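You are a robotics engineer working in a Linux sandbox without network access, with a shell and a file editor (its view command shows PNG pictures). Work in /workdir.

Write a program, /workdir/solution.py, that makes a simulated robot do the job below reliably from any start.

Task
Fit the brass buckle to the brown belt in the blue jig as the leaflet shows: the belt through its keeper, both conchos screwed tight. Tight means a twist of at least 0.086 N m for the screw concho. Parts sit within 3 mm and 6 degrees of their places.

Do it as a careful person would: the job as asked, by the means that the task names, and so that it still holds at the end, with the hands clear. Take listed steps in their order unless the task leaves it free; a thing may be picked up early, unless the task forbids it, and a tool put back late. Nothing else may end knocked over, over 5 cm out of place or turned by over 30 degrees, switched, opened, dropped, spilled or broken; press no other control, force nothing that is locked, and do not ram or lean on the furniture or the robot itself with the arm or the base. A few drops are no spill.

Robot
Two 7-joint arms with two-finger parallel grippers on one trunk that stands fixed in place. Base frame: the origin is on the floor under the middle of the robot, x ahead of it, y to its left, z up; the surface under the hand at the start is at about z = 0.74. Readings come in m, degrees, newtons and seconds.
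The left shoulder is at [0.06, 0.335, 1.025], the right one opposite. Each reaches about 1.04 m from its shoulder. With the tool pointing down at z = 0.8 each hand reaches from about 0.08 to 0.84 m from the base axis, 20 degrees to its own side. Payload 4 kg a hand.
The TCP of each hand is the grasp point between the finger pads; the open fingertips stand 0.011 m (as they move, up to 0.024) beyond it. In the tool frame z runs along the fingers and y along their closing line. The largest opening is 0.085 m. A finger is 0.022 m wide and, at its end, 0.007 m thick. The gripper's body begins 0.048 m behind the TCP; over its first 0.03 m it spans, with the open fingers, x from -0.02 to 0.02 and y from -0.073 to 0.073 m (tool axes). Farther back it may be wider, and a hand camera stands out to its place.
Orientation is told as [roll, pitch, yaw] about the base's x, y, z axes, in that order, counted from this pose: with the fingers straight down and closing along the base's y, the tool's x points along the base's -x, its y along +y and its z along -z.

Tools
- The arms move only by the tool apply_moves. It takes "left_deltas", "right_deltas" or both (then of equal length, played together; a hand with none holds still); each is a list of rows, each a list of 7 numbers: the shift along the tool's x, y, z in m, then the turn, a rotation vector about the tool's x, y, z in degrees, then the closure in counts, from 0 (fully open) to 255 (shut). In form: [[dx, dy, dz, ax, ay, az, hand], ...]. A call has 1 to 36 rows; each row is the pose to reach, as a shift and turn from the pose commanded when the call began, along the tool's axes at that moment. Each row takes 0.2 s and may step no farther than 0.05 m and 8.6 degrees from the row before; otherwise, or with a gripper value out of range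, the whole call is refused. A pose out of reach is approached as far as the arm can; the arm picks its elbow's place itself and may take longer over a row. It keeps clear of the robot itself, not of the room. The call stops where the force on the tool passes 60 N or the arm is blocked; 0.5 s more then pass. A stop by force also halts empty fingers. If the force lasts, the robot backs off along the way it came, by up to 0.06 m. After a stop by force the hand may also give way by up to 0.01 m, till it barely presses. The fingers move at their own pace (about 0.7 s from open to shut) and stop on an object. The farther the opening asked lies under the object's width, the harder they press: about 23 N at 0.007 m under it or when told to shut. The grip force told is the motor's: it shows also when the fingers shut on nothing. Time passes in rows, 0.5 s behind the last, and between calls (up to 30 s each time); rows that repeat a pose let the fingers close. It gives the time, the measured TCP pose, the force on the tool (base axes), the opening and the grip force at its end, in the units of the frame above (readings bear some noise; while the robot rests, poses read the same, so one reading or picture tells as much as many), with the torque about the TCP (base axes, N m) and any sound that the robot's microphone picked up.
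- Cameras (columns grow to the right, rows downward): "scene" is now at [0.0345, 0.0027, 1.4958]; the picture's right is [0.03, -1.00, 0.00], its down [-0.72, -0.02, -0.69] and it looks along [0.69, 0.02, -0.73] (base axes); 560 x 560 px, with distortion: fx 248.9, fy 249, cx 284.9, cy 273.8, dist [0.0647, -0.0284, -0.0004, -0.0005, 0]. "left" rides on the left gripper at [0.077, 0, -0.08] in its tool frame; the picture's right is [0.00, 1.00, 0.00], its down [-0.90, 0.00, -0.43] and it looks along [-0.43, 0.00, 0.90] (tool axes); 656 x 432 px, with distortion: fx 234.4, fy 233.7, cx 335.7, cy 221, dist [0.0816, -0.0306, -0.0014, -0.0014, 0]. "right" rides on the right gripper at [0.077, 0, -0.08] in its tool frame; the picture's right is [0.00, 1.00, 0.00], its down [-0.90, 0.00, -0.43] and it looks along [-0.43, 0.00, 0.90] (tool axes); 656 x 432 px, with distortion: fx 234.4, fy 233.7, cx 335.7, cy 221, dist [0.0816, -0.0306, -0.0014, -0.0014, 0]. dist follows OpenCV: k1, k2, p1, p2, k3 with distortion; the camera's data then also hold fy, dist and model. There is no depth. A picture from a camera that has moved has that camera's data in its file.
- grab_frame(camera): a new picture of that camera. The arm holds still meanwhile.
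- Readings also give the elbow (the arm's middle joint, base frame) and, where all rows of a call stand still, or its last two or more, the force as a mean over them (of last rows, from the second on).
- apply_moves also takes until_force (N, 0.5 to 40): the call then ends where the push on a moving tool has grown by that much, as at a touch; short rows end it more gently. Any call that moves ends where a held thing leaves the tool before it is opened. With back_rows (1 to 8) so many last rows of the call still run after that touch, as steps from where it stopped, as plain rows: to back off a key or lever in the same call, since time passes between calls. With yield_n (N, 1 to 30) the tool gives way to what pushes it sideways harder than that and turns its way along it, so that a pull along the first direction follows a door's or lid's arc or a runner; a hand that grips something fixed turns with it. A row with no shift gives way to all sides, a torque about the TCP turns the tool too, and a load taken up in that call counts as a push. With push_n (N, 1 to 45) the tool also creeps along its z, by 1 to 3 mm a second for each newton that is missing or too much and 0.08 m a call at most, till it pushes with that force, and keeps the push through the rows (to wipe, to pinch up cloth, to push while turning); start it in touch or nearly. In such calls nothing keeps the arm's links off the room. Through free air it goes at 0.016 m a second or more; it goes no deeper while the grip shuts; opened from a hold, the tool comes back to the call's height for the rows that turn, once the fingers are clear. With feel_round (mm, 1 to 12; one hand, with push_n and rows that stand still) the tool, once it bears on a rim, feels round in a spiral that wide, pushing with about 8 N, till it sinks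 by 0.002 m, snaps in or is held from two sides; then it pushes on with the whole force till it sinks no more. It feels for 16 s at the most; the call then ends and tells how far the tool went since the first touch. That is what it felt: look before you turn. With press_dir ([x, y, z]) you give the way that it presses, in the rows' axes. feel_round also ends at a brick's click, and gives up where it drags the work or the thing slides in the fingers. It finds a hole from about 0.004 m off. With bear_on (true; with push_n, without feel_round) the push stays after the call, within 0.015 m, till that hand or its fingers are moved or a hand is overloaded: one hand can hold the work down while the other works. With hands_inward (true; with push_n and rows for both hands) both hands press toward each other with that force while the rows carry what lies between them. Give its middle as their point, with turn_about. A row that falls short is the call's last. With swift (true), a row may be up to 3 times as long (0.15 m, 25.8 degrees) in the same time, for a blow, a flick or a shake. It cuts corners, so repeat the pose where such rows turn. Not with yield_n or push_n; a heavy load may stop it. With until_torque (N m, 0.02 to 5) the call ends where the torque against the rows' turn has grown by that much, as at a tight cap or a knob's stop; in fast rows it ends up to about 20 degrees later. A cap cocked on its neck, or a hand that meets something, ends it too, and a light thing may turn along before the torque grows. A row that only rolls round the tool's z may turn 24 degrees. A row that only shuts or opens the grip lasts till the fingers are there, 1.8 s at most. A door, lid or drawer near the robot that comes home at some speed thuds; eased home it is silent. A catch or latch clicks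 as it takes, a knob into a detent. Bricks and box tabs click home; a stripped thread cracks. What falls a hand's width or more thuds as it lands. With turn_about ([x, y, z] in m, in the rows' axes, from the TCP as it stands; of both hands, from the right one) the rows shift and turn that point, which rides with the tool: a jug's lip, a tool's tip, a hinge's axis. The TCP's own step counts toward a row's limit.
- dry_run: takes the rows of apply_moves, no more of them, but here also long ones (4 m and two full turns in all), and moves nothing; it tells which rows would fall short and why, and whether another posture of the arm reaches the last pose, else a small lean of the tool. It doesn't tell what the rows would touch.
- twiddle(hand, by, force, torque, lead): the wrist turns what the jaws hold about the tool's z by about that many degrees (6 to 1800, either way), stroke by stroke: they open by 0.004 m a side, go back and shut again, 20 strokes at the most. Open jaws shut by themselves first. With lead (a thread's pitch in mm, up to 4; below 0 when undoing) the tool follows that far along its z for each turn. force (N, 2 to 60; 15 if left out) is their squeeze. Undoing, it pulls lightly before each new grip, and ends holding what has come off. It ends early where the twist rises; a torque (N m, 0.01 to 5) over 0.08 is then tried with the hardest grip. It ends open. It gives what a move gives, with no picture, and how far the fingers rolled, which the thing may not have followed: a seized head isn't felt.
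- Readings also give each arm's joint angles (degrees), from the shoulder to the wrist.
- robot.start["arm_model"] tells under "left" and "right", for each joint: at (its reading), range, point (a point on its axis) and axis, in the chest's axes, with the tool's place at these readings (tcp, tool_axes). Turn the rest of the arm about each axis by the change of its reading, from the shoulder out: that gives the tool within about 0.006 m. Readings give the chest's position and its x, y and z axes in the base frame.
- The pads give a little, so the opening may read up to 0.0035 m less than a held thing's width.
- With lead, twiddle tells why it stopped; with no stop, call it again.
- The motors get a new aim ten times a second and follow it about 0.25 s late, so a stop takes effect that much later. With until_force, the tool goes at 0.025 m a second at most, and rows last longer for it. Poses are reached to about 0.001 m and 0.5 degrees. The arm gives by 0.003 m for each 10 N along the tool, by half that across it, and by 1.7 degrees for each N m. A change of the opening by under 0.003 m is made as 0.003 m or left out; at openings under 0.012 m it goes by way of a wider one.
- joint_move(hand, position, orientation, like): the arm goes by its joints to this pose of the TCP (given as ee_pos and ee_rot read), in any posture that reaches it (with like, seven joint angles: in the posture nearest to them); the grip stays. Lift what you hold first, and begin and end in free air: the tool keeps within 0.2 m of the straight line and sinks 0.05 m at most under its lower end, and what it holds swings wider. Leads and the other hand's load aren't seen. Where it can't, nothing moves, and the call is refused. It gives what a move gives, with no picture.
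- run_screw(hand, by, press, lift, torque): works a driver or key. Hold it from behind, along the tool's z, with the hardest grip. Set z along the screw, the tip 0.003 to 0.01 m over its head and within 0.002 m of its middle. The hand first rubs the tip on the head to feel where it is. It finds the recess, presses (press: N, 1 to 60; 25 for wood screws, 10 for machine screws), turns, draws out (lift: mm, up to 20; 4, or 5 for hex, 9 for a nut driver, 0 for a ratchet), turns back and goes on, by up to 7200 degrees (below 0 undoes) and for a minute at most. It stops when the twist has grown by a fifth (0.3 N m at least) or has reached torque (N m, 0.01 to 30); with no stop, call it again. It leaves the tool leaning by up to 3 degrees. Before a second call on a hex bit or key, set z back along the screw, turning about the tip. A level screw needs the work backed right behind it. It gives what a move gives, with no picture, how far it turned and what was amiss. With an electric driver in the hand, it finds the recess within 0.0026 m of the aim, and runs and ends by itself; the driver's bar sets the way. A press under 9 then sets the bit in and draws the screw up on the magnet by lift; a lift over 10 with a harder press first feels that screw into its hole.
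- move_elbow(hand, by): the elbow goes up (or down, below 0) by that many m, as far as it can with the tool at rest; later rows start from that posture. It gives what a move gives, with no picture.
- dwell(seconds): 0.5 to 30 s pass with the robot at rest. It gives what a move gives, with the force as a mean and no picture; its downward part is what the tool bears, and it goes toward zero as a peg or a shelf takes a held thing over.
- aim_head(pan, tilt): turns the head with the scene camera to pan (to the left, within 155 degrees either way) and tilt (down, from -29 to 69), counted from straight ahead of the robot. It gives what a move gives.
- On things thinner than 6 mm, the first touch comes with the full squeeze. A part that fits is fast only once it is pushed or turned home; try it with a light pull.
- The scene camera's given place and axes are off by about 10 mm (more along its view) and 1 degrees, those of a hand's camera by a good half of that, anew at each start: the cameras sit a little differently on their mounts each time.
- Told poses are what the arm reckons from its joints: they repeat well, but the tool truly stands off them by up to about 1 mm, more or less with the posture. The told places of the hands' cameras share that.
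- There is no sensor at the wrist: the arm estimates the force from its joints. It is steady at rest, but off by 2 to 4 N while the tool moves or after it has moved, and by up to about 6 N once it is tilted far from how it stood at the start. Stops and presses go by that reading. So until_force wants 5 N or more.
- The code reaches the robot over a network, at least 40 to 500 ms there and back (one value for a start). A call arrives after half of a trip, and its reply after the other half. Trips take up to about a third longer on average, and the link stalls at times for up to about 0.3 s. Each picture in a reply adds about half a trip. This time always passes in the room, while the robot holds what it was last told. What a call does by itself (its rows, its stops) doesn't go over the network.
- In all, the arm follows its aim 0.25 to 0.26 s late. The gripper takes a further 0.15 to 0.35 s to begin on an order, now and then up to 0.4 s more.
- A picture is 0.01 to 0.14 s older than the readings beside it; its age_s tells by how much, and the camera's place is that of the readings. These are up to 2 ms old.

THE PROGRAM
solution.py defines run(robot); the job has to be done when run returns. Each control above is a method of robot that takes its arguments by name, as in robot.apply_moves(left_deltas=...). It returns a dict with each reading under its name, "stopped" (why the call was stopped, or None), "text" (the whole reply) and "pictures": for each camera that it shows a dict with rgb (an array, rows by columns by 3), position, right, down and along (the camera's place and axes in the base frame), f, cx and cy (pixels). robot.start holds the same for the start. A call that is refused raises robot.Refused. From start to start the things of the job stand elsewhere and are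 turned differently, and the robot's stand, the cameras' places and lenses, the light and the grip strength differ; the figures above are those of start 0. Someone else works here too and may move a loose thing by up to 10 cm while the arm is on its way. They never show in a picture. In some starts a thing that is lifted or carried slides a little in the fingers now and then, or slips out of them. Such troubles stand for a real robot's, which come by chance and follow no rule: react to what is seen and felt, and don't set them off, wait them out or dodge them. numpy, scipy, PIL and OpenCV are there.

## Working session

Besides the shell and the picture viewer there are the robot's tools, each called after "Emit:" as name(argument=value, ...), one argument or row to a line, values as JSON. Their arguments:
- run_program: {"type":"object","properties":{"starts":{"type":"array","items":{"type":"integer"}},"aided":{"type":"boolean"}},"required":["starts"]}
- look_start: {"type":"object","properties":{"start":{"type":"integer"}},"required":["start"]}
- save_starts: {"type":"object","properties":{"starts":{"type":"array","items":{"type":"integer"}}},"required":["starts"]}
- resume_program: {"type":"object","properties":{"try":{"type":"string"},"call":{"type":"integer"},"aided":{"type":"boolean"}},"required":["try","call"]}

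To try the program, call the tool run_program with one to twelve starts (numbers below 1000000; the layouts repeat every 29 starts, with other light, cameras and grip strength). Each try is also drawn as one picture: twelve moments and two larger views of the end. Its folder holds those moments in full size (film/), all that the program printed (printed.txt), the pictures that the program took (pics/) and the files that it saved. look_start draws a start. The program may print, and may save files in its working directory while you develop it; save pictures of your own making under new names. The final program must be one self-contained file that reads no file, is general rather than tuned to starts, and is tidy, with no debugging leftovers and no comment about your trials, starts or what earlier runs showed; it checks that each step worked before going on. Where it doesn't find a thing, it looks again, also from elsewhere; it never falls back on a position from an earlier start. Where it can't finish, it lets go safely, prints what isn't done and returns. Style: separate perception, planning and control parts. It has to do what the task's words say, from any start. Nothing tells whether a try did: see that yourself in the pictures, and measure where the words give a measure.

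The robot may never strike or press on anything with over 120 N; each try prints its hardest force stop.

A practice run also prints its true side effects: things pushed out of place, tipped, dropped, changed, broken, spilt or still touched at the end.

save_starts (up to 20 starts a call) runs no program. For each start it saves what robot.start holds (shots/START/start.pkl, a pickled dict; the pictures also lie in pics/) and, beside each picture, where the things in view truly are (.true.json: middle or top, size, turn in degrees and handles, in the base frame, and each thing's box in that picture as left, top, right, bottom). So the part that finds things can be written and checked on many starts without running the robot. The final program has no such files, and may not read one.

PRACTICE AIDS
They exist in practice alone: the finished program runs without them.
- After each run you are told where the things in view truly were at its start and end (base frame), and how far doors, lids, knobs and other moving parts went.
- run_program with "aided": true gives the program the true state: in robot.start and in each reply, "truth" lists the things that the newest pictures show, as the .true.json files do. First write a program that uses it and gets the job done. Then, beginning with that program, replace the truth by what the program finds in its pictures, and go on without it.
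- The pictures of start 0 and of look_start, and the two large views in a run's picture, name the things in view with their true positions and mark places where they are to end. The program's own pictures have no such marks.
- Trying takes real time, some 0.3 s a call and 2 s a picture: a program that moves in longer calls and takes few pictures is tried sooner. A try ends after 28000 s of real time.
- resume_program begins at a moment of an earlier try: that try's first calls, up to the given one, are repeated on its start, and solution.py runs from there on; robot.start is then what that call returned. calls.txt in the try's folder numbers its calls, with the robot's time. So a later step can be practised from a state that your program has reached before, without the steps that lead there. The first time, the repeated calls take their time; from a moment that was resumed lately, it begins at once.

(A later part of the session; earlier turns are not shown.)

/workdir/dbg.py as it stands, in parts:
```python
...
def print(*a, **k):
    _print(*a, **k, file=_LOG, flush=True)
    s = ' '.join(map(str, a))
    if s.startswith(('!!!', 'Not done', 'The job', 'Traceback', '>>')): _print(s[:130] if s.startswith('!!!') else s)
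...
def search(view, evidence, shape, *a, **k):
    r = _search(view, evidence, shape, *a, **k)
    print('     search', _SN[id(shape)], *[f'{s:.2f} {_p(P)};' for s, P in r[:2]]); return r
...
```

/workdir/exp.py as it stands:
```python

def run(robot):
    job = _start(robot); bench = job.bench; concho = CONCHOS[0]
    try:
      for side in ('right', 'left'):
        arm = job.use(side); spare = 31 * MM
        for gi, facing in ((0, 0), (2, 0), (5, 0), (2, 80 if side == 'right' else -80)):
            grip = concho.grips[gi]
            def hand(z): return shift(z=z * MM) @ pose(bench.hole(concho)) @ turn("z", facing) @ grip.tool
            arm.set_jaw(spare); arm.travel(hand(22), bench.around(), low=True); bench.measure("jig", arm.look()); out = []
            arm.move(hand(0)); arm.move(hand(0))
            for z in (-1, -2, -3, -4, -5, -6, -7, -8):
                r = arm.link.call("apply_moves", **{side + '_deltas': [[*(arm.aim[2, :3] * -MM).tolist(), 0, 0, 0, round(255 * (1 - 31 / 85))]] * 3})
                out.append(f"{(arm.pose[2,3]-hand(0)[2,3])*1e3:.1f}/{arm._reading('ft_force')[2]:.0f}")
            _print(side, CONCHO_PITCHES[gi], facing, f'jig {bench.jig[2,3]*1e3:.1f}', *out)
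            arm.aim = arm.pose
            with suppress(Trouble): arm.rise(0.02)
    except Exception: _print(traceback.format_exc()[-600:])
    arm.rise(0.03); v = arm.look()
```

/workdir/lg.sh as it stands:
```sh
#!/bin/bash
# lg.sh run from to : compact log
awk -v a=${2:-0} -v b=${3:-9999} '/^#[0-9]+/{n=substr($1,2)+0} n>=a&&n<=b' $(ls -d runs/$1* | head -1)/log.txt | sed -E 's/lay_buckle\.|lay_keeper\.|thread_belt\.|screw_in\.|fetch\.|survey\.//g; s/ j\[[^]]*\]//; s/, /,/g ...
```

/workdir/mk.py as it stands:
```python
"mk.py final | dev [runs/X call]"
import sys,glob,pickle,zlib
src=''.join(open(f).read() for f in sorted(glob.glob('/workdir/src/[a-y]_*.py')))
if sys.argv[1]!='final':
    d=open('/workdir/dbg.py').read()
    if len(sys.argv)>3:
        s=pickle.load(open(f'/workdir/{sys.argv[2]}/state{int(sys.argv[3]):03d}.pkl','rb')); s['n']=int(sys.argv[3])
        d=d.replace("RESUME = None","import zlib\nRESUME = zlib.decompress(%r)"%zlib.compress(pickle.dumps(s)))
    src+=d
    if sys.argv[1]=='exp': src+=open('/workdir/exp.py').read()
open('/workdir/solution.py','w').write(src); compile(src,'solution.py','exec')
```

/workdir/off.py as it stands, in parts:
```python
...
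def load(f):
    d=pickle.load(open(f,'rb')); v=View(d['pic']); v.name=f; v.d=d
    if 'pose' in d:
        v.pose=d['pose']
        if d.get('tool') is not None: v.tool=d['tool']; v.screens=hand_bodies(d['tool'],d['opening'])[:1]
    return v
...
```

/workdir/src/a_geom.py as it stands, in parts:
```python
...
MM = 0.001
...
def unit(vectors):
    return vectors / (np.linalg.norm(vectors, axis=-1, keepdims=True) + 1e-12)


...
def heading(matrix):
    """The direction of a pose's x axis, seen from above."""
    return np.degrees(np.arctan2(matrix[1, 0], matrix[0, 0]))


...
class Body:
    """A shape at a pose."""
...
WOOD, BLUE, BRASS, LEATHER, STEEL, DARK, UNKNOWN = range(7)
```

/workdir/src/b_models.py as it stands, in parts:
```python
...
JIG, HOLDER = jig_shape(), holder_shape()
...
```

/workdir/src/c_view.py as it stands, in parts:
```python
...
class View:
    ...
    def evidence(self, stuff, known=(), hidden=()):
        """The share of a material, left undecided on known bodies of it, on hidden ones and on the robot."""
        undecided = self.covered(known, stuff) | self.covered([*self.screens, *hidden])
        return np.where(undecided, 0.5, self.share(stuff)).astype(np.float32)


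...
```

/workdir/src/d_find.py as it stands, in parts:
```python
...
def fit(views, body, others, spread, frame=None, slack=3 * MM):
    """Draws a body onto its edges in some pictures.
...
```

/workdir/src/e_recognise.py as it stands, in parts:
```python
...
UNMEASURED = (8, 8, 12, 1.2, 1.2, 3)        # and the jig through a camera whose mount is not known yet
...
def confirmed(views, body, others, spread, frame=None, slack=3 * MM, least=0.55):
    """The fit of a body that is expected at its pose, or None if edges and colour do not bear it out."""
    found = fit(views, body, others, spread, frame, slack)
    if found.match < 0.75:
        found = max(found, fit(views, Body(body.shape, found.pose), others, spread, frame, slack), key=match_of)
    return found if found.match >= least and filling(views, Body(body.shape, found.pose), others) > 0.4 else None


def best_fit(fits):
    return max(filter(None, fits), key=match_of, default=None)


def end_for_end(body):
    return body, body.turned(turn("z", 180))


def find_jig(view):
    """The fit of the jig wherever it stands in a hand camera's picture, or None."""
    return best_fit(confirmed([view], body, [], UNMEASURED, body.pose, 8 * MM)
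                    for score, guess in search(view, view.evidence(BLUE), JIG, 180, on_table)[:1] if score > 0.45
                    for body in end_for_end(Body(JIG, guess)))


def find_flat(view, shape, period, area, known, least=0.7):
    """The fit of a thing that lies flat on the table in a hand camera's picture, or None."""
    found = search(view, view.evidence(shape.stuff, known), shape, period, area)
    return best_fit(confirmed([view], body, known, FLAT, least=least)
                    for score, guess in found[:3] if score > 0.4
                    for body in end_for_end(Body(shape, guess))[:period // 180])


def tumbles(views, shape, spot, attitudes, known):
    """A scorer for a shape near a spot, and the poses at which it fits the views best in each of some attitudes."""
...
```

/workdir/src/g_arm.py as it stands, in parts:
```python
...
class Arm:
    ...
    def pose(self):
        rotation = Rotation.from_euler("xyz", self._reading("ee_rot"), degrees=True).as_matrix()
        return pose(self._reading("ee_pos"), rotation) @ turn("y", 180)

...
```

```bash
cd /workdir; W=200 ./lg.sh 042_start64 0 34
```

```text
=== STEP after call 0: survey
#1 8s l overview.park.travel [405.1,541.6,999.2] [-0.2,-0.1,-157.0] F[0.9,-0.2,0.4] o85.3/0
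#2 10s l overview.park.travel [400.0,560.4,1000.2] [0.1,0.3,-145.1] F[-0.5,-1.2,0.4] o85.3/0
#3 16s r overview.park.travel [400.1,-559.6,1000.0] [0.1,-0.1,145.2] F[0.7,-0.7,2.1] o85.3/0
#4 17s r overview [400.1,-559.6,1000.1] [0.1,-0.1,145.2] F[0.9,-0.8,2.0] o85.3/0
     search jig 0.70 [751.0,70.5,740.0] h89.3 t0.0;
#6 23s r calibrate.view_of.travel [675.5,25.4,872.1] [-0.1,20.1,-150.1] F[-0.2,-1.1,-0.7] o85.3/0
     search jig 0.89 [752.6,50.6,740.0] h89.3 t0.0;
     fit  jig m0.67 c0.96 [751.8,51.0,743.3] h89.1 t0.3 moved 3.4/0.4
     fit  jig m0.99 c0.97 [751.8,49.3,743.2] h-90.9 t0.3 moved 3.5/0.4
     mount [-0.12 -0.2   3.29  0.18  0.21  0.02] [752.7,49.0,740.0] h-90.9 t0.0 0.01
#8 29s r calibrate.view_of.travel [750.7,-39.6,872.0] [0.1,20.0,-91.2] F[0.6,-0.8,0.9] o85.3/0
     fit  jig m0.95 c0.97 [755.3,48.7,740.3] h-90.9 t0.2 moved 2.6/0.2
     mount [-0.92 -2.75  3.1   0.14  0.16 -0.01] [754.2,51.1,740.0] h-90.9 t0.0 0.15
#10 33s r calibrate.view_of.travel [654.1,-54.8,871.8] [-0.1,20.0,-36.5] F[1.4,-1.4,-1.0] o85.3/0
     fit  jig m0.93 c0.93 [754.8,47.8,739.4] h-90.8 t0.1 moved 3.4/0.1
     mount [-0.43 -2.34  3.03  0.15  0.36 -0.92] [754.4,50.7,740.0] h-90.0 t0.0 0.12
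#12 41s r calibrate.view_of.travel [676.5,94.3,871.6] [0.1,20.1,148.9] F[0.7,-0.8,1.2] o85.3/0
     fit  jig m0.98 c0.97 [754.5,50.7,740.0] h-90.0 t0.1 moved 0.1/0.1
     mount [-0.34 -2.42  3.01  0.12  0.35 -0.92] [754.5,50.6,740.0] h-90.0 t0.0 0.18
#14 46s r calibrate.view_of.travel [611.2,23.3,871.5] [0.0,20.1,93.8] F[0.2,0.8,-0.1] o85.3/0
     fit  jig m0.94 c0.94 [754.8,50.3,740.0] h-89.8 t0.2 moved 0.5/0.3
     mount [-0.33 -2.31  3.05  0.13  0.37 -0.98] [754.5,50.6,740.0] h-89.9 t0.0 0.23
#16 52s r calibrate.use.park.travel [399.6,-560.2,998.5] [-0.4,0.0,145.0] F[0.7,-0.3,-1.5] o85.3/0
#17 56s l calibrate.view_of.travel [672.4,83.4,872.6] [0.2,20.0,158.3] F[0.4,0.1,-1.3] o85.3/0
     search jig 0.83 [752.7,43.2,740.0] h89.3 t0.0; -1.00 [928.2,202.5,740.0] h0.0 t0.0;
     fit  jig m0.64 c0.99 [753.9,44.1,735.9] h89.7 t1.9 moved 4.3/1.9
     fit  jig m0.62 c0.99 [753.7,42.5,735.9] h-90.3 t1.0 moved 4.3/1.1
     mount [-0.1  -0.52 -5.27 -1.73  0.21  0.01] [747.8,45.7,740.0] h89.7 t0.0 0.06
#19 63s l calibrate.view_of.travel [678.2,-7.8,871.3] [0.0,20.0,-142.5] F[0.6,0.5,-0.2] o85.3/0
     fit  jig m0.70 c0.96 [750.3,44.6,749.6] h89.8 t2.4 moved 10.0/2.4
     mount [-1.28  4.78  3.9   0.24 -0.02 -0.02] [750.4,47.1,740.0] h89.8 t0.0 0.35
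#21 67s l calibrate.view_of.travel [643.1,34.9,871.7] [0.0,19.9,-87.1] F[0.5,-1.2,1.7] o85.3/0
     FAIL jig m0.29 c0.81 [746.6,45.5,742.1] h89.7 t1.7 moved 4.6/1.7
     search jig 0.73 [758.4,42.8,740.0] h90.6 t0.0;
     fit  jig m0.60 c0.93 [756.3,45.0,743.5] h89.7 t0.5 moved 4.6/1.1
     fit  jig m0.89 c0.92 [756.3,43.5,743.3] h-90.3 t0.5 moved 4.0/1.0
     mount [-1.56  0.97  6.03  0.5  -0.14  0.84] [754.5,46.3,740.0] h89.0 t0.0 0.86
#23 79s l calibrate.view_of.travel [742.8,133.3,871.3] [-0.2,20.1,97.6] F[-0.2,-0.8,-0.2] o85.3/0
     fit  jig m0.67 c0.97 [754.2,54.2,740.2] h88.9 t0.2 moved 7.8/0.2
     mount [-0.67 -1.35  5.73  0.44 -0.26 -0.65] [755.6,51.4,740.0] h90.4 t0.0 0.78
#25 84s l calibrate.view_of.travel [684.6,135.3,872.4] [0.0,20.2,43.2] F[3.1,-1.7,-1.6] o85.3/0
     FAIL jig m0.54 c0.95 [756.2,53.3,739.6] h90.3 t0.3 moved 2.0/0.3
     search jig 0.84 [755.8,51.2,740.0] h90.7 t0.0;
     FAIL jig m0.54 c0.95 [756.2,53.3,739.6] h90.3 t0.3 moved 2.1/0.5
     fit  jig m0.90 c0.96 [755.9,51.9,739.9] h-89.7 t0.2 moved 0.7/0.4
     mount [-0.55 -1.81  5.71  0.35 -0.31 -0.5 ] [755.6,51.5,740.0] h90.1 t0.0 0.85
     search belt 0.76 [638.0,76.6,740.0] h-73.3 t0.0; 0.49 [836.8,575.8,740.0] h-106.6 t0.0;
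     search holder 0.37 [748.2,-185.5,740.0] h84.0 t0.0;
     search buckle 0.56 [587.5,286.1,740.0] h-28.0 t0.0;
     search keeper 0.55 [717.5,262.4,740.0] h92.0 t0.0; 0.49 [666.2,605.6,740.0] h153.3 t0.0;
=== STEP after call 26: hunt buckle
#27 95s l hunt.sight.view_of.travel [499.5,294.1,867.5] [-0.2,19.9,175.2] F[0.2,-2.3,-0.1] o85.3/0
     search buckle 0.88 [582.1,287.2,740.0] h-28.0 t0.0;
     fit  buckle m0.71 c0.98 [583.0,286.2,739.3] h-27.4 t0.2 moved 1.4/0.6 | true [0.582,0.287] z0.74 h-28.0 t0
     FAIL buckle m0.18 c0.50 [580.5,286.6,738.4] h153.1 t0.1 moved 2.2/1.1 | true [0.582,0.287] z0.74 h-28.0 t0
=== STEP after call 28: move_on buckle
     plan buckle STAGE[l f-27 p0 r0 w46/64 c0.1 d0 [583.0,286.2,740.0] h-27.4 t0.0][l f-30 p0 r0 w46/64 c0.0 d0 [600.1,-80.1,740.0] h-30.0 t0.0] 2s
#30 103s l move_on.pick.travel [544.8,306.0,783.8] [-0.1,0.1,152.5] F[1.6,0.0,0.3] o64.5/0
     fit  buckle m0.74 c0.98 [582.5,286.6,740.1] h-28.1 t0.0 moved 0.7/0.6 | true [0.582,0.287] z0.74 h-28.0 t0
     again [582.5,286.6,740.0] h-28.1 t0.0 | true [0.582,0.287] z0.74 h-28.0 t0
#32 105s l move_on.pick.move [544.5,306.8,782.6] [-0.1,0.1,152.0] F[1.0,-0.7,-0.1] o64.5/0
#33 107s l move_on.pick.feel [544.8,306.8,762.7] [-0.1,0.0,152.0] F[1.1,-0.5,0.8] o64.5/0
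     short -0.0
```

```bash
cd /workdir && cat > t29.py <<'E'
from refine import *
from multiprocessing import Pool
import re
def one(d):
    L=open(d+'/log.txt').read().split('\n'); out=[]
    ns=[(int(l.split()[0][1:]),l.split()[2]) for l in L if 'LOOK' in l and 'calibrate' in l][:10]
    for n,side in ns[::5]+ns[2::5]:
        v=load(f'{d}/v{n:03d}.pkl'); v.pose=v.told
        s=search(v,v.evidence(BLUE),JIG,180,on_table)
        if not s or s[0][0]<0.45: out.append((d,n,None)); continue
        G=s[0][1]; G=G if heading(G)<0 else end_for_end(Body(JIG,G))[1].pose
        R=[]
        for b in end_for_end(Body(JIG,G)):
            ray=unit(b.middle-v.pose[:3,3]); r=[]
            for h in (0,8,-8):
                P=pose(ray*h*MM)@b.pose; f=fit([v],Body(JIG,P),[],UNMEASURED,P,8*MM); g=fit([v],Body(JIG,f.pose),[],UNMEASURED,P,3*MM); r.append((f.match,g.match))
            R.append(r)
        out.append((d,n,np.array(R)))
    return out
if __name__=='__main__':
    D=sorted(glob.glob('runs/03[234]_*')+glob.glob('runs/042_*'))
    with Pool(2) as p: R=sum(p.map(one,D),[])
    pickle.dump(R,open('t29.pkl','wb'))
    print('none',[r[:2] for r in R if r[2] is None]); R=[r for r in R if r[2] is not None]; A=np.array([r[2] for r in R])
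    print('right first',np.sort(A[:,0,0].max(1))[:12].round(2)); print('right best',np.sort(A[:,0].max((1,2)))[:12].round(2)); print('wrong best',np.sort(A[:,1].max((1,2)))[-12:].round(2))
    print('margin',np.sort(A[:,0].max((1,2))-A[:,1].max((1,2)))[:12].round(2),len(A))
    for r in R:
        if r[2][0,0].max()<0.85: print(r[:2],r[2][0].ravel().round(2),r[2][1].max().round(2))
E
time OMP_NUM_THREADS=1 python3 t29.py
```

```text
none []
right first [0.39 0.43 0.5  0.5  0.56 0.57 0.59 0.6  0.61 0.62 0.69 0.69]
right best [0.52 0.59 0.62 0.63 0.69 0.75 0.76 0.77 0.77 0.79 0.8  0.81]
wrong best [0.7  0.7  0.7  0.71 0.71 0.72 0.73 0.73 0.74 0.75 0.77 0.77]
margin [-0.    0.12  0.14  0.2   0.22  0.22  0.22  0.24  0.24  0.24  0.24  0.25] 120
('runs/032_start29', 12) [0.82 0.81 0.82 0.81 0.82 0.81] 0.46
('runs/032_start32', 23) [0.48 0.5  0.49 0.51 0.52 0.52] 0.52
('runs/032_start33', 12) [0.82 0.81 0.82 0.82 0.82 0.82] 0.49
('runs/032_start33', 23) [0.79 0.79 0.79 0.79 0.55 0.78] 0.55
('runs/032_start34', 19) [0.62 0.73 0.69 0.98 0.88 0.99] 0.57
('runs/032_start34', 12) [0.8  0.79 0.8  0.79 0.8  0.79] 0.4
('runs/032_start34', 23) [0.84 0.85 0.84 0.85 0.84 0.85] 0.5
('runs/033_start36', 12) [0.77 0.77 0.77 0.77 0.77 0.77] 0.47
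('runs/033_start38', 12) [0.76 0.76 0.76 0.76 0.76 0.76] 0.4
('runs/033_start40', 18) [0.42 0.57 0.45 0.84 0.53 0.98] 0.56
('runs/034_start41', 11) [0.63 0.69 0.66 0.67 0.89 0.89] 0.41
('runs/034_start41', 22) [0.84 0.83 0.84 0.83 0.32 0.46] 0.48
('runs/034_start45', 12) [0.77 0.77 0.77 0.77 0.77 0.77] 0.5
('runs/034_start46', 12) [0.84 0.84 0.84 0.84 0.84 0.84] 0.5
('runs/034_start46', 23) [0.83 0.83 0.56 0.57 0.83 0.83] 0.53
('runs/034_start47', 12) [0.59 0.57 0.57 0.56 0.62 0.62] 0.36
('runs/034_start47', 23) [0.83 0.83 0.84 0.83 0.83 0.83] 0.62
('runs/034_start48', 19) [0.55 0.6  0.53 0.48 0.65 0.98] 0.58
('runs/034_start48', 23) [0.67 0.69 0.65 0.68 0.67 0.68] 0.54
('runs/042_start58', 12) [0.83 0.82 0.58 0.59 0.83 0.82] 0.46
('runs/042_start58', 23) [0.35 0.39 0.87 0.86 0.43 0.61] 0.46
('runs/042_start59', 12) [0.61 0.6  0.59 0.63 0.63 0.55] 0.51
('runs/042_start60', 7) [0.41 0.43 0.96 0.96 0.4  0.43] 0.62
('runs/042_start61', 12) [0.82 0.82 0.82 0.82 0.57 0.58] 0.47
('runs/042_start62', 11) [0.83 0.83 0.83 0.83 0.83 0.83] 0.47
('runs/042_start62', 22) [0.81 0.81 0.81 0.81 0.81 0.81] 0.51
('runs/042_start63', 12) [0.75 0.75 0.59 0.59 0.75 0.75] 0.38
('runs/042_start63', 23) [0.49 0.5  0.96 0.96 0.47 0.45] 0.57
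('runs/042_start64', 18) [0.62 0.59 0.62 0.62 1.   1.  ] 0.69
('runs/042_start65', 8) [0.49 0.77 0.47 0.7  0.95 0.95] 0.7
('runs/042_start65', 12) [0.52 0.56 0.51 0.59 0.52 0.54] 0.38
real	5m38.574s
user	10m28.564s
sys	0m1.227s
```

```bash
cd /workdir && python3 - <<'E'
p='src/e_recognise.py'; s=open(p).read()
a=s.index('def find_jig('); b=s.index('def find_flat(')
s=s[:a]+'''def find_jig(view):
    """The fit of the jig wherever it stands in a hand camera's picture; None unless its two ends are told apart."""
    def best_at_any_depth(body):
        sight = unit(body.middle - view.pose[:3, 3])
        guesses = [pose(depth * MM * sight) @ body.pose for depth in (0, 8, -8)]
        return best_fit(confirmed([view], Body(JIG, guess), [], UNMEASURED, guess, 8 * MM, 0.3) for guess in guesses)

    found = search(view, view.evidence(BLUE), JIG, 180, on_table)
    if not found or found[0][0] < 0.45:
        return None
    fits = [best_at_any_depth(body) for body in end_for_end(Body(JIG, found[0][1]))]
    worse, better = sorted(trial.match if trial else 0.0 for trial in fits)
    return best_fit(fits) if better > max(0.7, worse + 0.1) else None


'''+s[b:]
open(p,'w').write(s)
E
cat > t30.py <<'E'
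from refine import *
from multiprocessing import Pool
def one(d):
    L=open(d+'/log.txt').read().split('\n'); out=[]
    ns=[(int(l.split()[0][1:]),l.split()[2]) for l in L if 'LOOK' in l and 'calibrate' in l][:10]
    for n,side in ns[::5]:
        v=load(f'{d}/v{n:03d}.pkl'); v.pose=v.told; t0=time.time(); f=find_jig(v)
        out.append((d[5:],n,f and round(f.match,2),f and round(heading(f.pose)),round(time.time()-t0)))
    return out
if __name__=='__main__':
    D=sorted(glob.glob('runs/03[234]_*')+glob.glob('runs/042_*'))
    with Pool(2) as p: R=sum(p.map(one,D),[])
    print(len(R),[r for r in R if not r[2] or r[2]<0.9 or r[3]>0], R[0])
E
time OMP_NUM_THREADS=1 python3 t30.py; W=200 ./lg.sh 042_start64 52 76 | cut -c1-180
```

```text
60 [('033_start35', 18, np.float64(0.79), -90, 5)] ('032_start29', 8, np.float64(0.98), -90, 5)
#52 154s r move_on.carry.move [565.7,-60.4,782.9] [0.0,27.9,150.0] F[1.1,0.6,-2.8] o45.9/37
     held buckle m0.79 [599.3,-80.4,757.8] h-29.9 t0.4 d[0.4,-0.1,-0.3] | true [0.599,-0.08] z0.758 h-30.0 t0
#54 161s r move_on.carry.travel [755.4,-39.2,807.1] [-0.1,28.3,-90.2] F[1.3,0.9,-0.6] o45.9/36
     held buckle m0.72 [755.4,0.2,781.7] h90.0 t0.1 d[0.2,0.5,-0.2] | true [0.756,-0.001] z0.782 h90.0 t0
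     fit  jig m0.56 c0.86 [754.5,50.5,739.9] h90.1 t0.1 moved 1.4/0.1
#56 164s r move_on.line_up.move [754.8,-40.0,794.6] [-0.1,28.1,-90.1] F[-0.8,0.0,0.3] o45.9/37
     held buckle m0.79 [755.2,-1.0,769.1] h90.2 t0.2 d[0.0,0.3,-0.3] | true [0.755,-0.002] z0.769 h90.0 t0
     fit  jig m0.56 c0.85 [754.7,50.2,739.9] h90.1 t0.2 moved 0.4/0.1
#58 166s r move_on.line_up.move [754.8,-40.2,794.4] [-0.1,28.2,-90.1] F[-1.0,0.2,0.2] o45.9/36
#59 169s r move_on.sink.touch_down.feel [754.6,-41.1,789.6] [-0.1,28.2,-90.1] F[0.3,0.0,0.2] o45.9/36 stopped in row 12 (right hand): force
#60 171s r move_on.sink.touch_down.feel [755.7,-40.9,789.6] [-0.1,28.2,-90.2] F[0.8,-0.1,0.1] o45.9/37 stopped in row 7 (right hand): force
     short 4.4
#61 172s r move_on.sink.move [753.4,-41.2,794.3] [-0.7,28.5,-90.5] F[0.9,-1.6,-0.5] o45.9/37
#62 175s r move_on.sink.touch_down.feel [754.1,-41.0,789.6] [-0.6,28.5,-90.4] F[0.8,-0.5,0.6] o45.9/36 stopped in row 12 (right hand): force
#63 177s r move_on.sink.touch_down.feel [754.0,-41.0,789.6] [-0.6,28.5,-90.4] F[1.3,0.2,1.4] o45.9/36 stopped in row 6 (right hand): force
     short 4.5
#64 178s r move_on.sink.move [754.2,-39.4,793.7] [-0.6,27.9,-90.4] F[1.5,-1.2,-0.9] o45.9/36
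#65 181s r move_on.sink.touch_down.feel [754.3,-39.4,789.7] [-0.3,28.4,-90.2] F[1.1,-2.3,2.0] o45.9/36 stopped in row 9 (right hand): force
#66 183s r move_on.sink.touch_down.feel [754.9,-38.9,789.7] [-0.2,28.1,-90.2] F[0.8,-2.3,1.9] o45.9/36 stopped in row 7 (right hand): force
     short 3.9
#67 184s r move_on.sink.move [753.2,-40.4,793.7] [-0.3,27.8,-90.2] F[1.6,-0.6,-0.5] o45.9/36
#68 187s r move_on.sink.touch_down.feel [753.4,-40.6,789.6] [-0.1,28.0,-90.2] F[1.6,-0.9,1.9] o45.9/36 stopped in row 10 (right hand): force
#69 188s r move_on.sink.touch_down.feel [753.2,-40.5,789.6] [-0.3,28.0,-90.2] F[1.8,-0.8,0.5] o45.9/36 stopped in row 6 (right hand): force
     short 3.8
#70 190s r move_on.sink.move [755.6,-40.5,794.4] [-0.4,28.3,-90.3] F[1.1,-1.8,-2.7] o45.9/37
#71 192s r move_on.sink.touch_down.feel [755.7,-40.1,789.6] [-0.4,28.3,-90.3] F[1.3,-1.7,2.6] o45.9/36 stopped in row 8 (right hand): force
#72 194s r move_on.sink.touch_down.feel [755.7,-40.2,789.6] [-0.4,28.3,-90.2] F[1.4,-1.6,2.2] o45.9/36 stopped in row 7 (right hand): force
     short 4.4
!!! TROUBLE at 72: the buckle did not go down into its place
the buckle did not go down into its place
=== STEP after call 72: recover
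#73 196s r recover.free_hand [754.9,-40.6,789.7] [-0.4,28.3,-90.2] F[1.0,-0.9,1.1] o45.9/36
#74 198s r recover.free_hand.lay_down.carry.move [755.0,-40.1,807.2] [-0.4,28.3,-90.3] F[1.4,1.0,-2.7] o45.9/36
     held buckle m0.69 [754.9,-0.9,781.4] h89.9 t0.5 d[0.1,0.5,-0.8] | true [0.755,-0.002] z0.782 h90.0 t0
#76 208s r recover.free_hand.lay_down.carry.travel [566.2,-61.0,795.4] [-0.4,28.6,150.0] F[1.5,1.9,-0.8] o45.9/37
real	3m2.772s
user	5m35.390s
sys	0m0.917s
```

```bash
cd /workdir && cat > chk.py <<'E'
import pickle,glob,sys
for d in sorted(glob.glob(f'runs/{sys.argv[1]}_*')):
    f=sorted(glob.glob(d+'/v*.pkl'))[-1]; D=pickle.load(open(f,'rb')); J=D['world']['jig'][:2,3]
    print(d[5:],*[f"{t['name'].split()[-1][:4]}({(t['centre'][0]-J[0])*1e3:.0f},{(t['centre'][1]-J[1])*1e3:.0f},{t['centre'][2]*1e3:.0f},t{t.get('tilt')})" for t in D['truth'] if t['name'] in('screw concho','brass buckle','belt keeper','drilled belt strap')])
E
python3 chk.py 042; python3 chk.py 034 | tail -1; python3 mk.py dev; cp -r src old/src_043
```

```text
042_start58 buck(0,52,765,t0) keep(-1,-38,769,t0) stra(-2,-30,797,t0) conc(0,42,770,t0) conc(-1,-2,770,t0)
042_start59 buck(-0,51,765,t0) keep(-0,-39,769,t0) stra(-0,-31,797,t0) conc(-0,41,770,t0) conc(-0,-3,770,t0)
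042_start60 buck(1,51,765,t0) keep(1,-38,769,t0) stra(2,-31,797,t0) conc(1,41,770,t0) conc(1,-3,770,t0)
042_start61 buck(1,50,765,t0) keep(1,-40,769,t0) stra(1,-32,797,t0) conc(1,40,770,t0) conc(1,-4,770,t0)
042_start62 buck(0,52,765,t0) keep(0,-38,769,t0) stra(0,-31,797,t0) conc(0,42,770,t0) conc(0,-2,770,t0)
042_start63 buck(-0,51,765,t0) keep(-0,-39,769,t0) stra(1,-31,797,t0) conc(-0,41,770,t0) conc(-0,-3,770,t0)
042_start64 buck(0,-52,775,t0) keep(-41,212,747,t0) stra(-118,26,773,t0) conc(0,-215,758,t0) conc(0,-267,758,t0)
042_start65 buck(-0,52,765,t0) keep(-0,-38,769,t0) stra(1,-30,797,t0) conc(-0,42,770,t0) conc(-0,-2,770,t0)
042_start66 buck(0,52,765,t0) keep(0,-38,769,t0) stra(1,-30,797,t0) conc(0,42,770,t0) conc(0,-2,770,t0)
042_start67 buck(-0,51,765,t0) keep(-0,-39,769,t0) stra(-0,-31,797,t0) conc(-0,41,770,t0) conc(-0,-3,770,t0)
034_start48 buck(-0,51,765,t0) keep(-0,-38,769,t0) stra(-0,-32,797,t0) conc(-0,41,770,t0) conc(-0,-3,770,t0)
```

Emit:
run_program(
  starts=[64,68,69,70,71,72,73,74,75,76,77],
  aided=true,
)

```text
start 64: the program ran to its end; ended at 886 s after 315 calls; force stops 0; side effects: none; picture: runs/043_start64/film.png
truly, at the start (base frame, m): brass buckle middle [0.582, 0.287, 0.744], turned -28.0 degrees; belt keeper middle [0.714, 0.263, 0.747], turned 82.0 degrees; drilled belt strap middle [0.637, 0.077, 0.773], turned -73.0 degrees; screw concho middle [0.755, -0.164, 0.758], turned -90.0 degrees; screw concho middle [0.755, -0.216, 0.758], turned -90.0 degrees; brass buckle prong middle [0.543, 0.308, 0.751], turned to -0.0 degrees (shut 0.0, open 75.0); thumb nut middle [0.655, 0.525, 0.747], turned -90.0 degrees
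truly, at the end (base frame, m): brass buckle middle [0.689, 0.147, 0.744], turned -86.0 degrees; belt keeper middle [0.714, 0.263, 0.747], turned 82.0 degrees; drilled belt strap middle [0.637, 0.077, 0.773], turned -73.0 degrees; screw concho middle [0.755, -0.164, 0.758], turned -90.0 degrees; screw concho middle [0.755, -0.216, 0.758], turned -90.0 degrees; thumb nut middle [0.655, 0.525, 0.747], turned -90.0 degrees; thumb nut middle [0.655, 0.6, 0.747], turned -90.0 degrees; stop pin middle [0.73, 0.595, 0.761], turned -90.0 degrees
truly, parts that move: brass buckle prong turns from 0 (shut) to 75 (open) degrees: -0 at the start, -0 to -0 on the way, -0 at the end
!!! TROUBLE at 45: stopped in row 8 (left hand): the held thing left the tool; the commanded pose is now the measured one
!!! TROUBLE at 68: stopped in row 13 (left hand): the held thing left the tool; the commanded pose is now the measured one
!!! TROUBLE at 82: the buckle cannot be taken as it lies
!!! TROUBLE at 93: the buckle cannot be taken as it lies
!!! TROUBLE at 104: the buckle cannot be taken as it lies
!!! TROUBLE at 115: the buckle cannot be taken as it lies
!!! TROUBLE at 126: the buckle cannot be taken as it lies
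!!! TROUBLE at 137: the buckle cannot be taken as it lies
!!! TROUBLE at 148: the buckle cannot be taken as it lies
!!! TROUBLE at 159: the buckle cannot be taken as it lies
!!! TROUBLE at 170: the buckle cannot be taken as it lies
!!! TROUBLE at 181: the buckle cannot be taken as it lies
!!! TROUBLE at 192: the buckle cannot be taken as it lies
!!! TROUBLE at 203: the buckle cannot be taken as it lies
!!! TROUBLE at 214: the buckle cannot be taken as it lies
!!! TROUBLE at 225: the buckle cannot be taken as it lies
!!! TROUBLE at 236: the buckle cannot be taken as it lies
!!! TROUBLE at 247: the buckle cannot be taken as it lies
!!! TROUBLE at 258: the buckle cannot be taken as it lies
!!! TROUBLE at 269: the buckle cannot be taken as it lies
!!! TROUBLE at 280: the buckle cannot be taken as it lies
!!! TROUBLE at 291: the buckle cannot be taken as it lies
!!! TROUBLE at 302: the buckle cannot be taken as it lies
!!! TROUBLE at 313: the buckle cannot be taken as it lies
Not done: the buckle is not in its place.
Not done: the keeper is not in its place.
Not done: the belt is not in its place.
Not done: the first concho is not screwed tight.
Not done: the second concho is not screwed tight.

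start 68: the program ran to its end; ended at 732 s after 237 calls; force stops 0; side effects: none; picture: runs/043_start68/film.png
truly, at the start (base frame, m): brass buckle middle [0.609, 0.159, 0.744], turned -104.0 degrees; belt keeper middle [0.612, 0.014, 0.747], turned -146.0 degrees; drilled belt strap middle [0.581, -0.188, 0.773], turned -71.0 degrees; screw concho middle [0.705, -0.314, 0.758], turned -90.0 degrees; screw concho middle [0.705, -0.366, 0.758], turned -90.0 degrees; brass buckle prong middle [0.62, 0.202, 0.751], turned to -0.0 degrees (shut 0.0, open 75.0); thumb nut middle [0.605, 0.375, 0.747], turned -90.0 degrees; drive punch middle [0.77, 0.323, 0.782], turned -90.0 degrees; drive punch middle [0.77, 0.359, 0.782], turned -90.0 degrees; thumb nut middle [0.605, 0.45, 0.747], turned -90.0 degrees; drive punch middle [0.77, 0.395, 0.782], turned -90.0 degrees; stop pin middle [0.68, 0.445, 0.761], turned -90.0 degrees
truly, at the end (base frame, m): brass buckle middle [0.705, -0.048, 0.765], turned -90.0 degrees; belt keeper middle [0.705, -0.138, 0.769], turned -90.0 degrees; drilled belt strap middle [0.705, -0.13, 0.797], turned -90.0 degrees; screw concho middle [0.705, -0.058, 0.77], turned -119.0 degrees; screw concho middle [0.705, -0.102, 0.77], turned -3.0 degrees; thumb nut middle [0.605, 0.45, 0.747], turned -90.0 degrees; thumb nut middle [0.605, 0.375, 0.747], turned -90.0 degrees; stop pin middle [0.68, 0.445, 0.761], turned -90.0 degrees; drive punch middle [0.77, 0.467, 0.782], turned -90.0 degrees; drive punch middle [0.77, 0.431, 0.782], turned -90.0 degrees
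truly, parts that move: brass buckle prong turns from 0 (shut) to 75 (open) degrees: -0 at the start, -0 to -0 on the way, -0 at the end
!!! TROUBLE at 117: stopped in row 10 (right hand): the held thing left the tool; the commanded pose is now the measured one
The job is done.

start 69: the program ran to its end; ended at 649 s after 189 calls; force stops 0; side effects: none; picture: runs/043_start69/film.png
truly, at the start (base frame, m): brass buckle middle [0.581, 0.131, 0.744], turned 86.0 degrees; belt keeper middle [0.513, -0.071, 0.747], turned -24.0 degrees; drilled belt strap middle [0.619, -0.145, 0.773], turned -86.0 degrees; screw concho middle [0.705, -0.264, 0.758], turned -90.0 degrees; screw concho middle [0.705, -0.316, 0.758], turned -90.0 degrees; brass buckle prong middle [0.578, 0.087, 0.751], turned to -0.0 degrees (shut 0.0, open 75.0); thumb nut middle [0.605, 0.425, 0.747], turned -90.0 degrees; drive punch middle [0.77, 0.373, 0.782], turned -90.0 degrees; drive punch middle [0.77, 0.409, 0.782], turned -90.0 degrees; thumb nut middle [0.605, 0.5, 0.747], turned -90.0 degrees; drive punch middle [0.77, 0.445, 0.782], turned -90.0 degrees; stop pin middle [0.68, 0.495, 0.761], turned -90.0 degrees
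truly, at the end (base frame, m): brass buckle middle [0.705, 0.002, 0.765], turned -90.0 degrees; belt keeper middle [0.705, -0.088, 0.769], turned 90.0 degrees; drilled belt strap middle [0.705, -0.081, 0.797], turned -90.0 degrees; screw concho middle [0.705, -0.008, 0.77], turned 42.0 degrees; screw concho middle [0.705, -0.052, 0.77], turned 33.0 degrees; thumb nut middle [0.605, 0.5, 0.747], turned -90.0 degrees; thumb nut middle [0.605, 0.425, 0.747], turned -90.0 degrees; stop pin middle [0.68, 0.495, 0.761], turned -90.0 degrees; drive punch middle [0.77, 0.517, 0.782], turned -90.0 degrees; drive punch middle [0.77, 0.481, 0.782], turned -90.0 degrees; drive punch middle [0.77, 0.445, 0.782], turned -90.0 degrees
truly, parts that move: brass buckle prong turns from 0 (shut) to 75 (open) degrees: -0 at the start, -0 to -0 on the way, -0 at the end
Not done: the belt is not in its place.

start 70: the program ran to its end; ended at 645 s after 213 calls; force stops 0; side effects: none; picture: runs/043_start70/film.png
truly, at the start (base frame, m): brass buckle middle [0.685, 0.352, 0.744], turned 61.0 degrees; belt keeper middle [0.771, 0.191, 0.747], turned -144.0 degrees; drilled belt strap middle [0.526, 0.019, 0.773], turned -67.0 degrees; screw concho middle [0.705, -0.164, 0.758], turned -90.0 degrees; screw concho middle [0.705, -0.216, 0.758], turned -90.0 degrees; brass buckle prong middle [0.664, 0.313, 0.751], turned to -0.0 degrees (shut 0.0, open 75.0); thumb nut middle [0.605, 0.525, 0.747], turned -90.0 degrees; drive punch middle [0.77, 0.473, 0.782], turned -90.0 degrees
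truly, at the end (base frame, m): brass buckle middle [0.705, 0.102, 0.765], turned -90.0 degrees; belt keeper middle [0.705, 0.012, 0.769], turned -90.0 degrees; drilled belt strap middle [0.706, 0.02, 0.797], turned -90.0 degrees; screw concho middle [0.705, 0.092, 0.77], turned 48.0 degrees; screw concho middle [0.705, 0.048, 0.77], turned 41.0 degrees; thumb nut middle [0.605, 0.525, 0.747], turned -90.0 degrees; thumb nut middle [0.605, 0.6, 0.747], turned -90.0 degrees; drive punch middle [0.77, 0.617, 0.782], turned -90.0 degrees
truly, parts that move: brass buckle prong turns from 0 (shut) to 75 (open) degrees: -0 at the start, -0 to -0 on the way, -0 at the end
!!! TROUBLE at 69: the keeper is no longer where it was seen
The job is done.

start 71: the program ran to its end; ended at 643 s after 198 calls; force stops 0; side effects: none; picture: runs/043_start71/film.png
truly, at the start (base frame, m): brass buckle middle [0.632, 0.353, 0.744], turned -14.0 degrees; belt keeper middle [0.744, 0.378, 0.747], turned -11.0 degrees; drilled belt strap middle [0.515, 0.06, 0.773], turned -100.0 degrees; screw concho middle [0.705, -0.114, 0.758], turned -90.0 degrees; screw concho middle [0.705, -0.166, 0.758], turned -90.0 degrees; brass buckle prong middle [0.589, 0.363, 0.751], turned to -0.0 degrees (shut 0.0, open 75.0); thumb nut middle [0.605, 0.575, 0.747], turned -90.0 degrees; drive punch middle [0.77, 0.523, 0.782], turned -90.0 degrees; drive punch middle [0.77, 0.559, 0.782], turned -90.0 degrees; thumb nut middle [0.605, 0.65, 0.747], turned -90.0 degrees; stop pin middle [0.68, 0.645, 0.761], turned -90.0 degrees
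truly, at the end (base frame, m): brass buckle middle [0.705, 0.152, 0.765], turned -90.0 degrees; belt keeper middle [0.705, 0.062, 0.769], turned -90.0 degrees; drilled belt strap middle [0.706, 0.07, 0.797], turned -89.0 degrees; screw concho middle [0.705, 0.142, 0.77], turned 3.0 degrees; screw concho middle [0.705, 0.098, 0.77], turned 27.0 degrees; thumb nut middle [0.605, 0.575, 0.747], turned -90.0 degrees; thumb nut middle [0.605, 0.65, 0.747], turned -90.0 degrees; stop pin middle [0.68, 0.645, 0.761], turned -90.0 degrees; drive punch middle [0.77, 0.559, 0.782], turned -90.0 degrees; drive punch middle [0.77, 0.595, 0.782], turned -90.0 degrees; drive punch middle [0.77, 0.523, 0.782], turned -90.0 degrees; drive punch middle [0.77, 0.631, 0.782], turned -90.0 degrees; drive punch middle [0.77, 0.667, 0.782], turned -90.0 degrees
truly, parts that move: brass buckle prong turns from 0 (shut) to 75 (open) degrees: -0 at the start, -0 to -0 on the way, -0 at the end
The job is done.

start 72: the program ran to its end; ended at 618 s after 187 calls; force stops 0; side effects: none; picture: runs/043_start72/film.png
truly, at the start (base frame, m): brass buckle middle [0.51, 0.078, 0.744], turned -25.0 degrees; belt keeper middle [0.615, 0.188, 0.747], turned 64.0 degrees; drilled belt strap middle [0.551, -0.211, 0.773], turned -102.0 degrees; screw concho middle [0.655, -0.264, 0.758], turned -90.0 degrees; screw concho middle [0.655, -0.316, 0.758], turned -90.0 degrees; brass buckle prong middle [0.47, 0.097, 0.751], turned to -0.0 degrees (shut 0.0, open 75.0)
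truly, at the end (base frame, m): brass buckle middle [0.655, 0.002, 0.765], turned -90.0 degrees; belt keeper middle [0.655, -0.088, 0.769], turned -90.0 degrees; drilled belt strap middle [0.655, -0.08, 0.797], turned -90.0 degrees; screw concho middle [0.655, -0.008, 0.77], turned -18.0 degrees; screw concho middle [0.655, -0.052, 0.77], turned 28.0 degrees; thumb nut middle [0.555, 0.5, 0.747], turned -90.0 degrees; thumb nut middle [0.555, 0.425, 0.747], turned -90.0 degrees; stop pin middle [0.63, 0.495, 0.761], turned -90.0 degrees; drive punch middle [0.72, 0.517, 0.782], turned -90.0 degrees; drive punch middle [0.72, 0.481, 0.782], turned -90.0 degrees; drive punch middle [0.72, 0.445, 0.782], turned -90.0 degrees; drive punch middle [0.72, 0.409, 0.782], turned -90.0 degrees; drive punch middle [0.72, 0.373, 0.782], turned -90.0 degrees
truly, parts that move: brass buckle prong turns from 0 (shut) to 75 (open) degrees: -0 at the start, -0 to -0 on the way, -0 at the end
The job is done.

start 73: the program ran to its end; ended at 891 s after 318 calls; force stops 0; side effects: none; picture: runs/043_start73/film.png
truly, at the start (base frame, m): brass buckle middle [0.628, 0.256, 0.744], turned -1.0 degrees; belt keeper middle [0.668, 0.001, 0.747], turned -2.0 degrees; drilled belt strap middle [0.56, 0.018, 0.773], turned -84.0 degrees; screw concho middle [0.755, -0.164, 0.758], turned -90.0 degrees; screw concho middle [0.755, -0.216, 0.758], turned -90.0 degrees; brass buckle prong middle [0.584, 0.257, 0.751], turned to -0.0 degrees (shut 0.0, open 75.0)
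truly, at the end (base frame, m): brass buckle middle [0.755, 0.102, 0.765], turned -90.0 degrees; belt keeper middle [0.755, 0.012, 0.769], turned -90.0 degrees; drilled belt strap middle [0.756, 0.02, 0.797], turned -89.0 degrees; screw concho middle [0.755, 0.092, 0.77], turned 42.0 degrees; screw concho middle [0.755, 0.048, 0.77], turned 24.0 degrees; thumb nut middle [0.655, 0.525, 0.747], turned -90.0 degrees; thumb nut middle [0.655, 0.6, 0.747], turned -90.0 degrees; stop pin middle [0.73, 0.595, 0.761], turned -90.0 degrees
truly, parts that move: brass buckle prong turns from 0 (shut) to 75 (open) degrees: -0 at the start, -0 to -0 on the way, -0 at the end
!!! TROUBLE at 59: stopped in row 18 (left hand): the held thing left the tool; the commanded pose is now the measured one
!!! TROUBLE at 126: stopped in row 20 (right hand): the held thing left the tool; the commanded pose is now the measured one
!!! TROUBLE at 184: stopped in row 20 (right hand): the held thing left the tool; the commanded pose is now the measured one
The job is done.

start 74: the program ran to its end; ended at 1156 s after 387 calls; force stops 0; side effects: none; picture: runs/043_start74/film.png
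truly, at the start (base frame, m): brass buckle middle [0.668, 0.402, 0.744], turned 62.0 degrees; belt keeper middle [0.737, 0.253, 0.747], turned 3.0 degrees; drilled belt strap middle [0.588, 0.023, 0.773], turned -112.0 degrees; screw concho middle [0.705, -0.164, 0.758], turned -90.0 degrees; screw concho middle [0.705, -0.216, 0.758], turned -90.0 degrees; brass buckle prong middle [0.648, 0.362, 0.751], turned to -0.0 degrees (shut 0.0, open 75.0)
truly, at the end (base frame, m): brass buckle middle [0.705, 0.102, 0.765], turned -89.0 degrees; belt keeper middle [0.705, 0.012, 0.769], turned -90.0 degrees; drilled belt strap middle [0.706, 0.02, 0.797], turned -89.0 degrees; screw concho middle [0.705, 0.092, 0.77], turned 41.0 degrees; screw concho middle [0.705, 0.048, 0.77], turned 33.0 degrees; thumb nut middle [0.605, 0.525, 0.747], turned -90.0 degrees; thumb nut middle [0.605, 0.6, 0.747], turned -90.0 degrees; stop pin middle [0.68, 0.595, 0.761], turned -90.0 degrees; drive punch middle [0.77, 0.545, 0.782], turned -90.0 degrees; drive punch middle [0.77, 0.581, 0.782], turned -90.0 degrees; drive punch middle [0.77, 0.509, 0.782], turned -90.0 degrees; drive punch middle [0.77, 0.617, 0.782], turned -90.0 degrees; drive punch middle [0.77, 0.473, 0.782], turned -90.0 degrees
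truly, parts that move: brass buckle prong turns from 0 (shut) to 75 (open) degrees: -0 at the start, -0 to -0 on the way, -0 at the end
!!! TROUBLE at 54: the keeper is no longer where it was seen
!!! TROUBLE at 68: stopped in row 5 (left hand): the held thing left the tool; the commanded pose is now the measured one
!!! TROUBLE at 140: stopped in row 11 (right hand): the held thing left the tool; the commanded pose is now the measured one
!!! TROUBLE at 259: the first concho did not go down into its place
The job is done.

start 75: the program ran to its end; ended at 617 s after 211 calls; force stops 0; side effects: none; picture: runs/043_start75/film.png
truly, at the start (base frame, m): brass buckle middle [0.56, 0.117, 0.744], turned 130.0 degrees; belt keeper middle [0.636, 0.286, 0.747], turned -98.0 degrees; drilled belt strap middle [0.558, -0.137, 0.773], turned -98.0 degrees; screw concho middle [0.705, -0.214, 0.758], turned -90.0 degrees; screw concho middle [0.705, -0.266, 0.758], turned -90.0 degrees; brass buckle prong middle [0.588, 0.083, 0.751], turned to -0.0 degrees (shut 0.0, open 75.0); thumb nut middle [0.605, 0.475, 0.747], turned -90.0 degrees; drive punch middle [0.77, 0.423, 0.782], turned -90.0 degrees; drive punch middle [0.77, 0.459, 0.782], turned -90.0 degrees; thumb nut middle [0.605, 0.55, 0.747], turned -90.0 degrees
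truly, at the end (base frame, m): brass buckle middle [0.705, 0.052, 0.765], turned -90.0 degrees; belt keeper middle [0.705, -0.038, 0.769], turned 89.0 degrees; drilled belt strap middle [0.704, -0.03, 0.797], turned -90.0 degrees; screw concho middle [0.705, 0.042, 0.77], turned -3.0 degrees; screw concho middle [0.705, -0.002, 0.77], turned 22.0 degrees; thumb nut middle [0.605, 0.55, 0.747], turned -90.0 degrees; thumb nut middle [0.605, 0.475, 0.747], turned -90.0 degrees; stop pin middle [0.68, 0.545, 0.761], turned -90.0 degrees; drive punch middle [0.77, 0.567, 0.782], turned -90.0 degrees; drive punch middle [0.77, 0.531, 0.782], turned -90.0 degrees; drive punch middle [0.77, 0.495, 0.782], turned -90.0 degrees; drive punch middle [0.77, 0.459, 0.782], turned -90.0 degrees; drive punch middle [0.77, 0.423, 0.782], turned -90.0 degrees
truly, parts that move: brass buckle prong turns from 0 (shut) to 75 (open) degrees: -0 at the start, -0 to -0 on the way, -0 at the end
!!! TROUBLE at 32: the buckle is no longer where it was seen
!!! TROUBLE at 64: stopped in row 4 (left hand): the held thing left the tool; the commanded pose is now the measured one
The job is done.

start 76: the program ran to its end; ended at 947 s after 309 calls; force stops 0; side effects: none; picture: runs/043_start76/film.png
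truly, at the start (base frame, m): brass buckle middle [0.655, 0.195, 0.744], turned 122.0 degrees; belt keeper middle [0.644, 0.064, 0.747], turned 139.0 degrees; drilled belt strap middle [0.563, -0.091, 0.773], turned -96.0 degrees; screw concho middle [0.755, -0.264, 0.758], turned -90.0 degrees; screw concho middle [0.755, -0.316, 0.758], turned -90.0 degrees; brass buckle prong middle [0.679, 0.157, 0.751], turned to -0.0 degrees (shut 0.0, open 75.0)
truly, at the end (base frame, m): brass buckle middle [0.755, 0.002, 0.765], turned -89.0 degrees; belt keeper middle [0.755, -0.088, 0.769], turned -90.0 degrees; drilled belt strap middle [0.755, -0.08, 0.797], turned -90.0 degrees; screw concho middle [0.755, -0.008, 0.77], turned -37.0 degrees; screw concho middle [0.755, -0.052, 0.77], turned 25.0 degrees; thumb nut middle [0.655, 0.5, 0.747], turned -90.0 degrees; thumb nut middle [0.655, 0.425, 0.747], turned -90.0 degrees; stop pin middle [0.73, 0.495, 0.761], turned -90.0 degrees
truly, parts that move: brass buckle prong turns from 0 (shut) to 75 (open) degrees: -0 at the start, -0 to -0 on the way, -0 at the end
!!! TROUBLE at 94: the keeper is no longer where it was seen
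!!! TROUBLE at 164: stopped in row 15 (right hand): the held thing left the tool; the commanded pose is now the measured one
The job is done.

start 77: the program ran to its end; ended at 1903 s after 751 calls; force stops 0; side effects: none; picture: runs/043_start77/film.png
truly, at the start (base frame, m): brass buckle middle [0.69, 0.305, 0.744], turned 77.0 degrees; belt keeper middle [0.569, 0.106, 0.747], turned -12.0 degrees; drilled belt strap middle [0.602, -0.083, 0.773], turned -97.0 degrees; screw concho middle [0.755, -0.214, 0.758], turned -90.0 degrees; screw concho middle [0.755, -0.266, 0.758], turned -90.0 degrees; brass buckle prong middle [0.68, 0.262, 0.751], turned to -0.0 degrees (shut 0.0, open 75.0); thumb nut middle [0.655, 0.475, 0.747], turned -90.0 degrees
truly, at the end (base frame, m): brass buckle middle [0.755, 0.052, 0.765], turned -90.0 degrees; belt keeper middle [0.755, -0.038, 0.769], turned -90.0 degrees; drilled belt strap middle [0.756, -0.03, 0.797], turned -90.0 degrees; screw concho middle [0.755, 0.042, 0.77], turned 44.0 degrees; screw concho middle [0.755, -0.002, 0.772], turned 163.0 degrees; brass buckle prong middle [0.756, 0.097, 0.771], turned to -0.0 degrees (shut 0.0, open 75.0); buckle leaflet middle [0.974, 0.01, 0.873], turned -72.0 degrees; thumb nut middle [0.655, 0.55, 0.747], turned -90.0 degrees; thumb nut middle [0.655, 0.475, 0.747], turned -90.0 degrees
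truly, parts that move: brass buckle prong turns from 0 (shut) to 75 (open) degrees: -0 at the start, -0 to -0 on the way, -0 at the end
!!! TROUBLE at 68: stopped in row 10 (right hand): the held thing left the tool; the commanded pose is now the measured one
!!! TROUBLE at 93: stopped in row 21 (left hand): the held thing left the tool; the commanded pose is now the measured one
!!! TROUBLE at 108: the fingers did not shut on the keeper as they should
!!! TROUBLE at 129: the fingers did not shut on the keeper as they should
!!! TROUBLE at 150: the fingers did not shut on the keeper as they should
!!! TROUBLE at 204: the keeper did not go down into its place
!!! TROUBLE at 262: the keeper did not go down into its place
!!! TROUBLE at 334: stopped in row 9 (right hand): the held thing left the tool; the commanded pose is now the measured one
!!! TROUBLE at 357: the belt caught on its way
!!! TROUBLE at 388: the belt caught on its way
!!! TROUBLE at 421: the belt caught on its way
!!! TROUBLE at 452: the belt caught on its way
!!! TROUBLE at 483: the belt caught on its way
!!! TROUBLE at 513: the keeper lies otherwise than it seemed
!!! TROUBLE at 519: the fingers did not shut on the keeper as they should
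!!! TROUBLE at 660: stopped in row 22 (right hand): the held thing left the tool; the commanded pose is now the measured one
```

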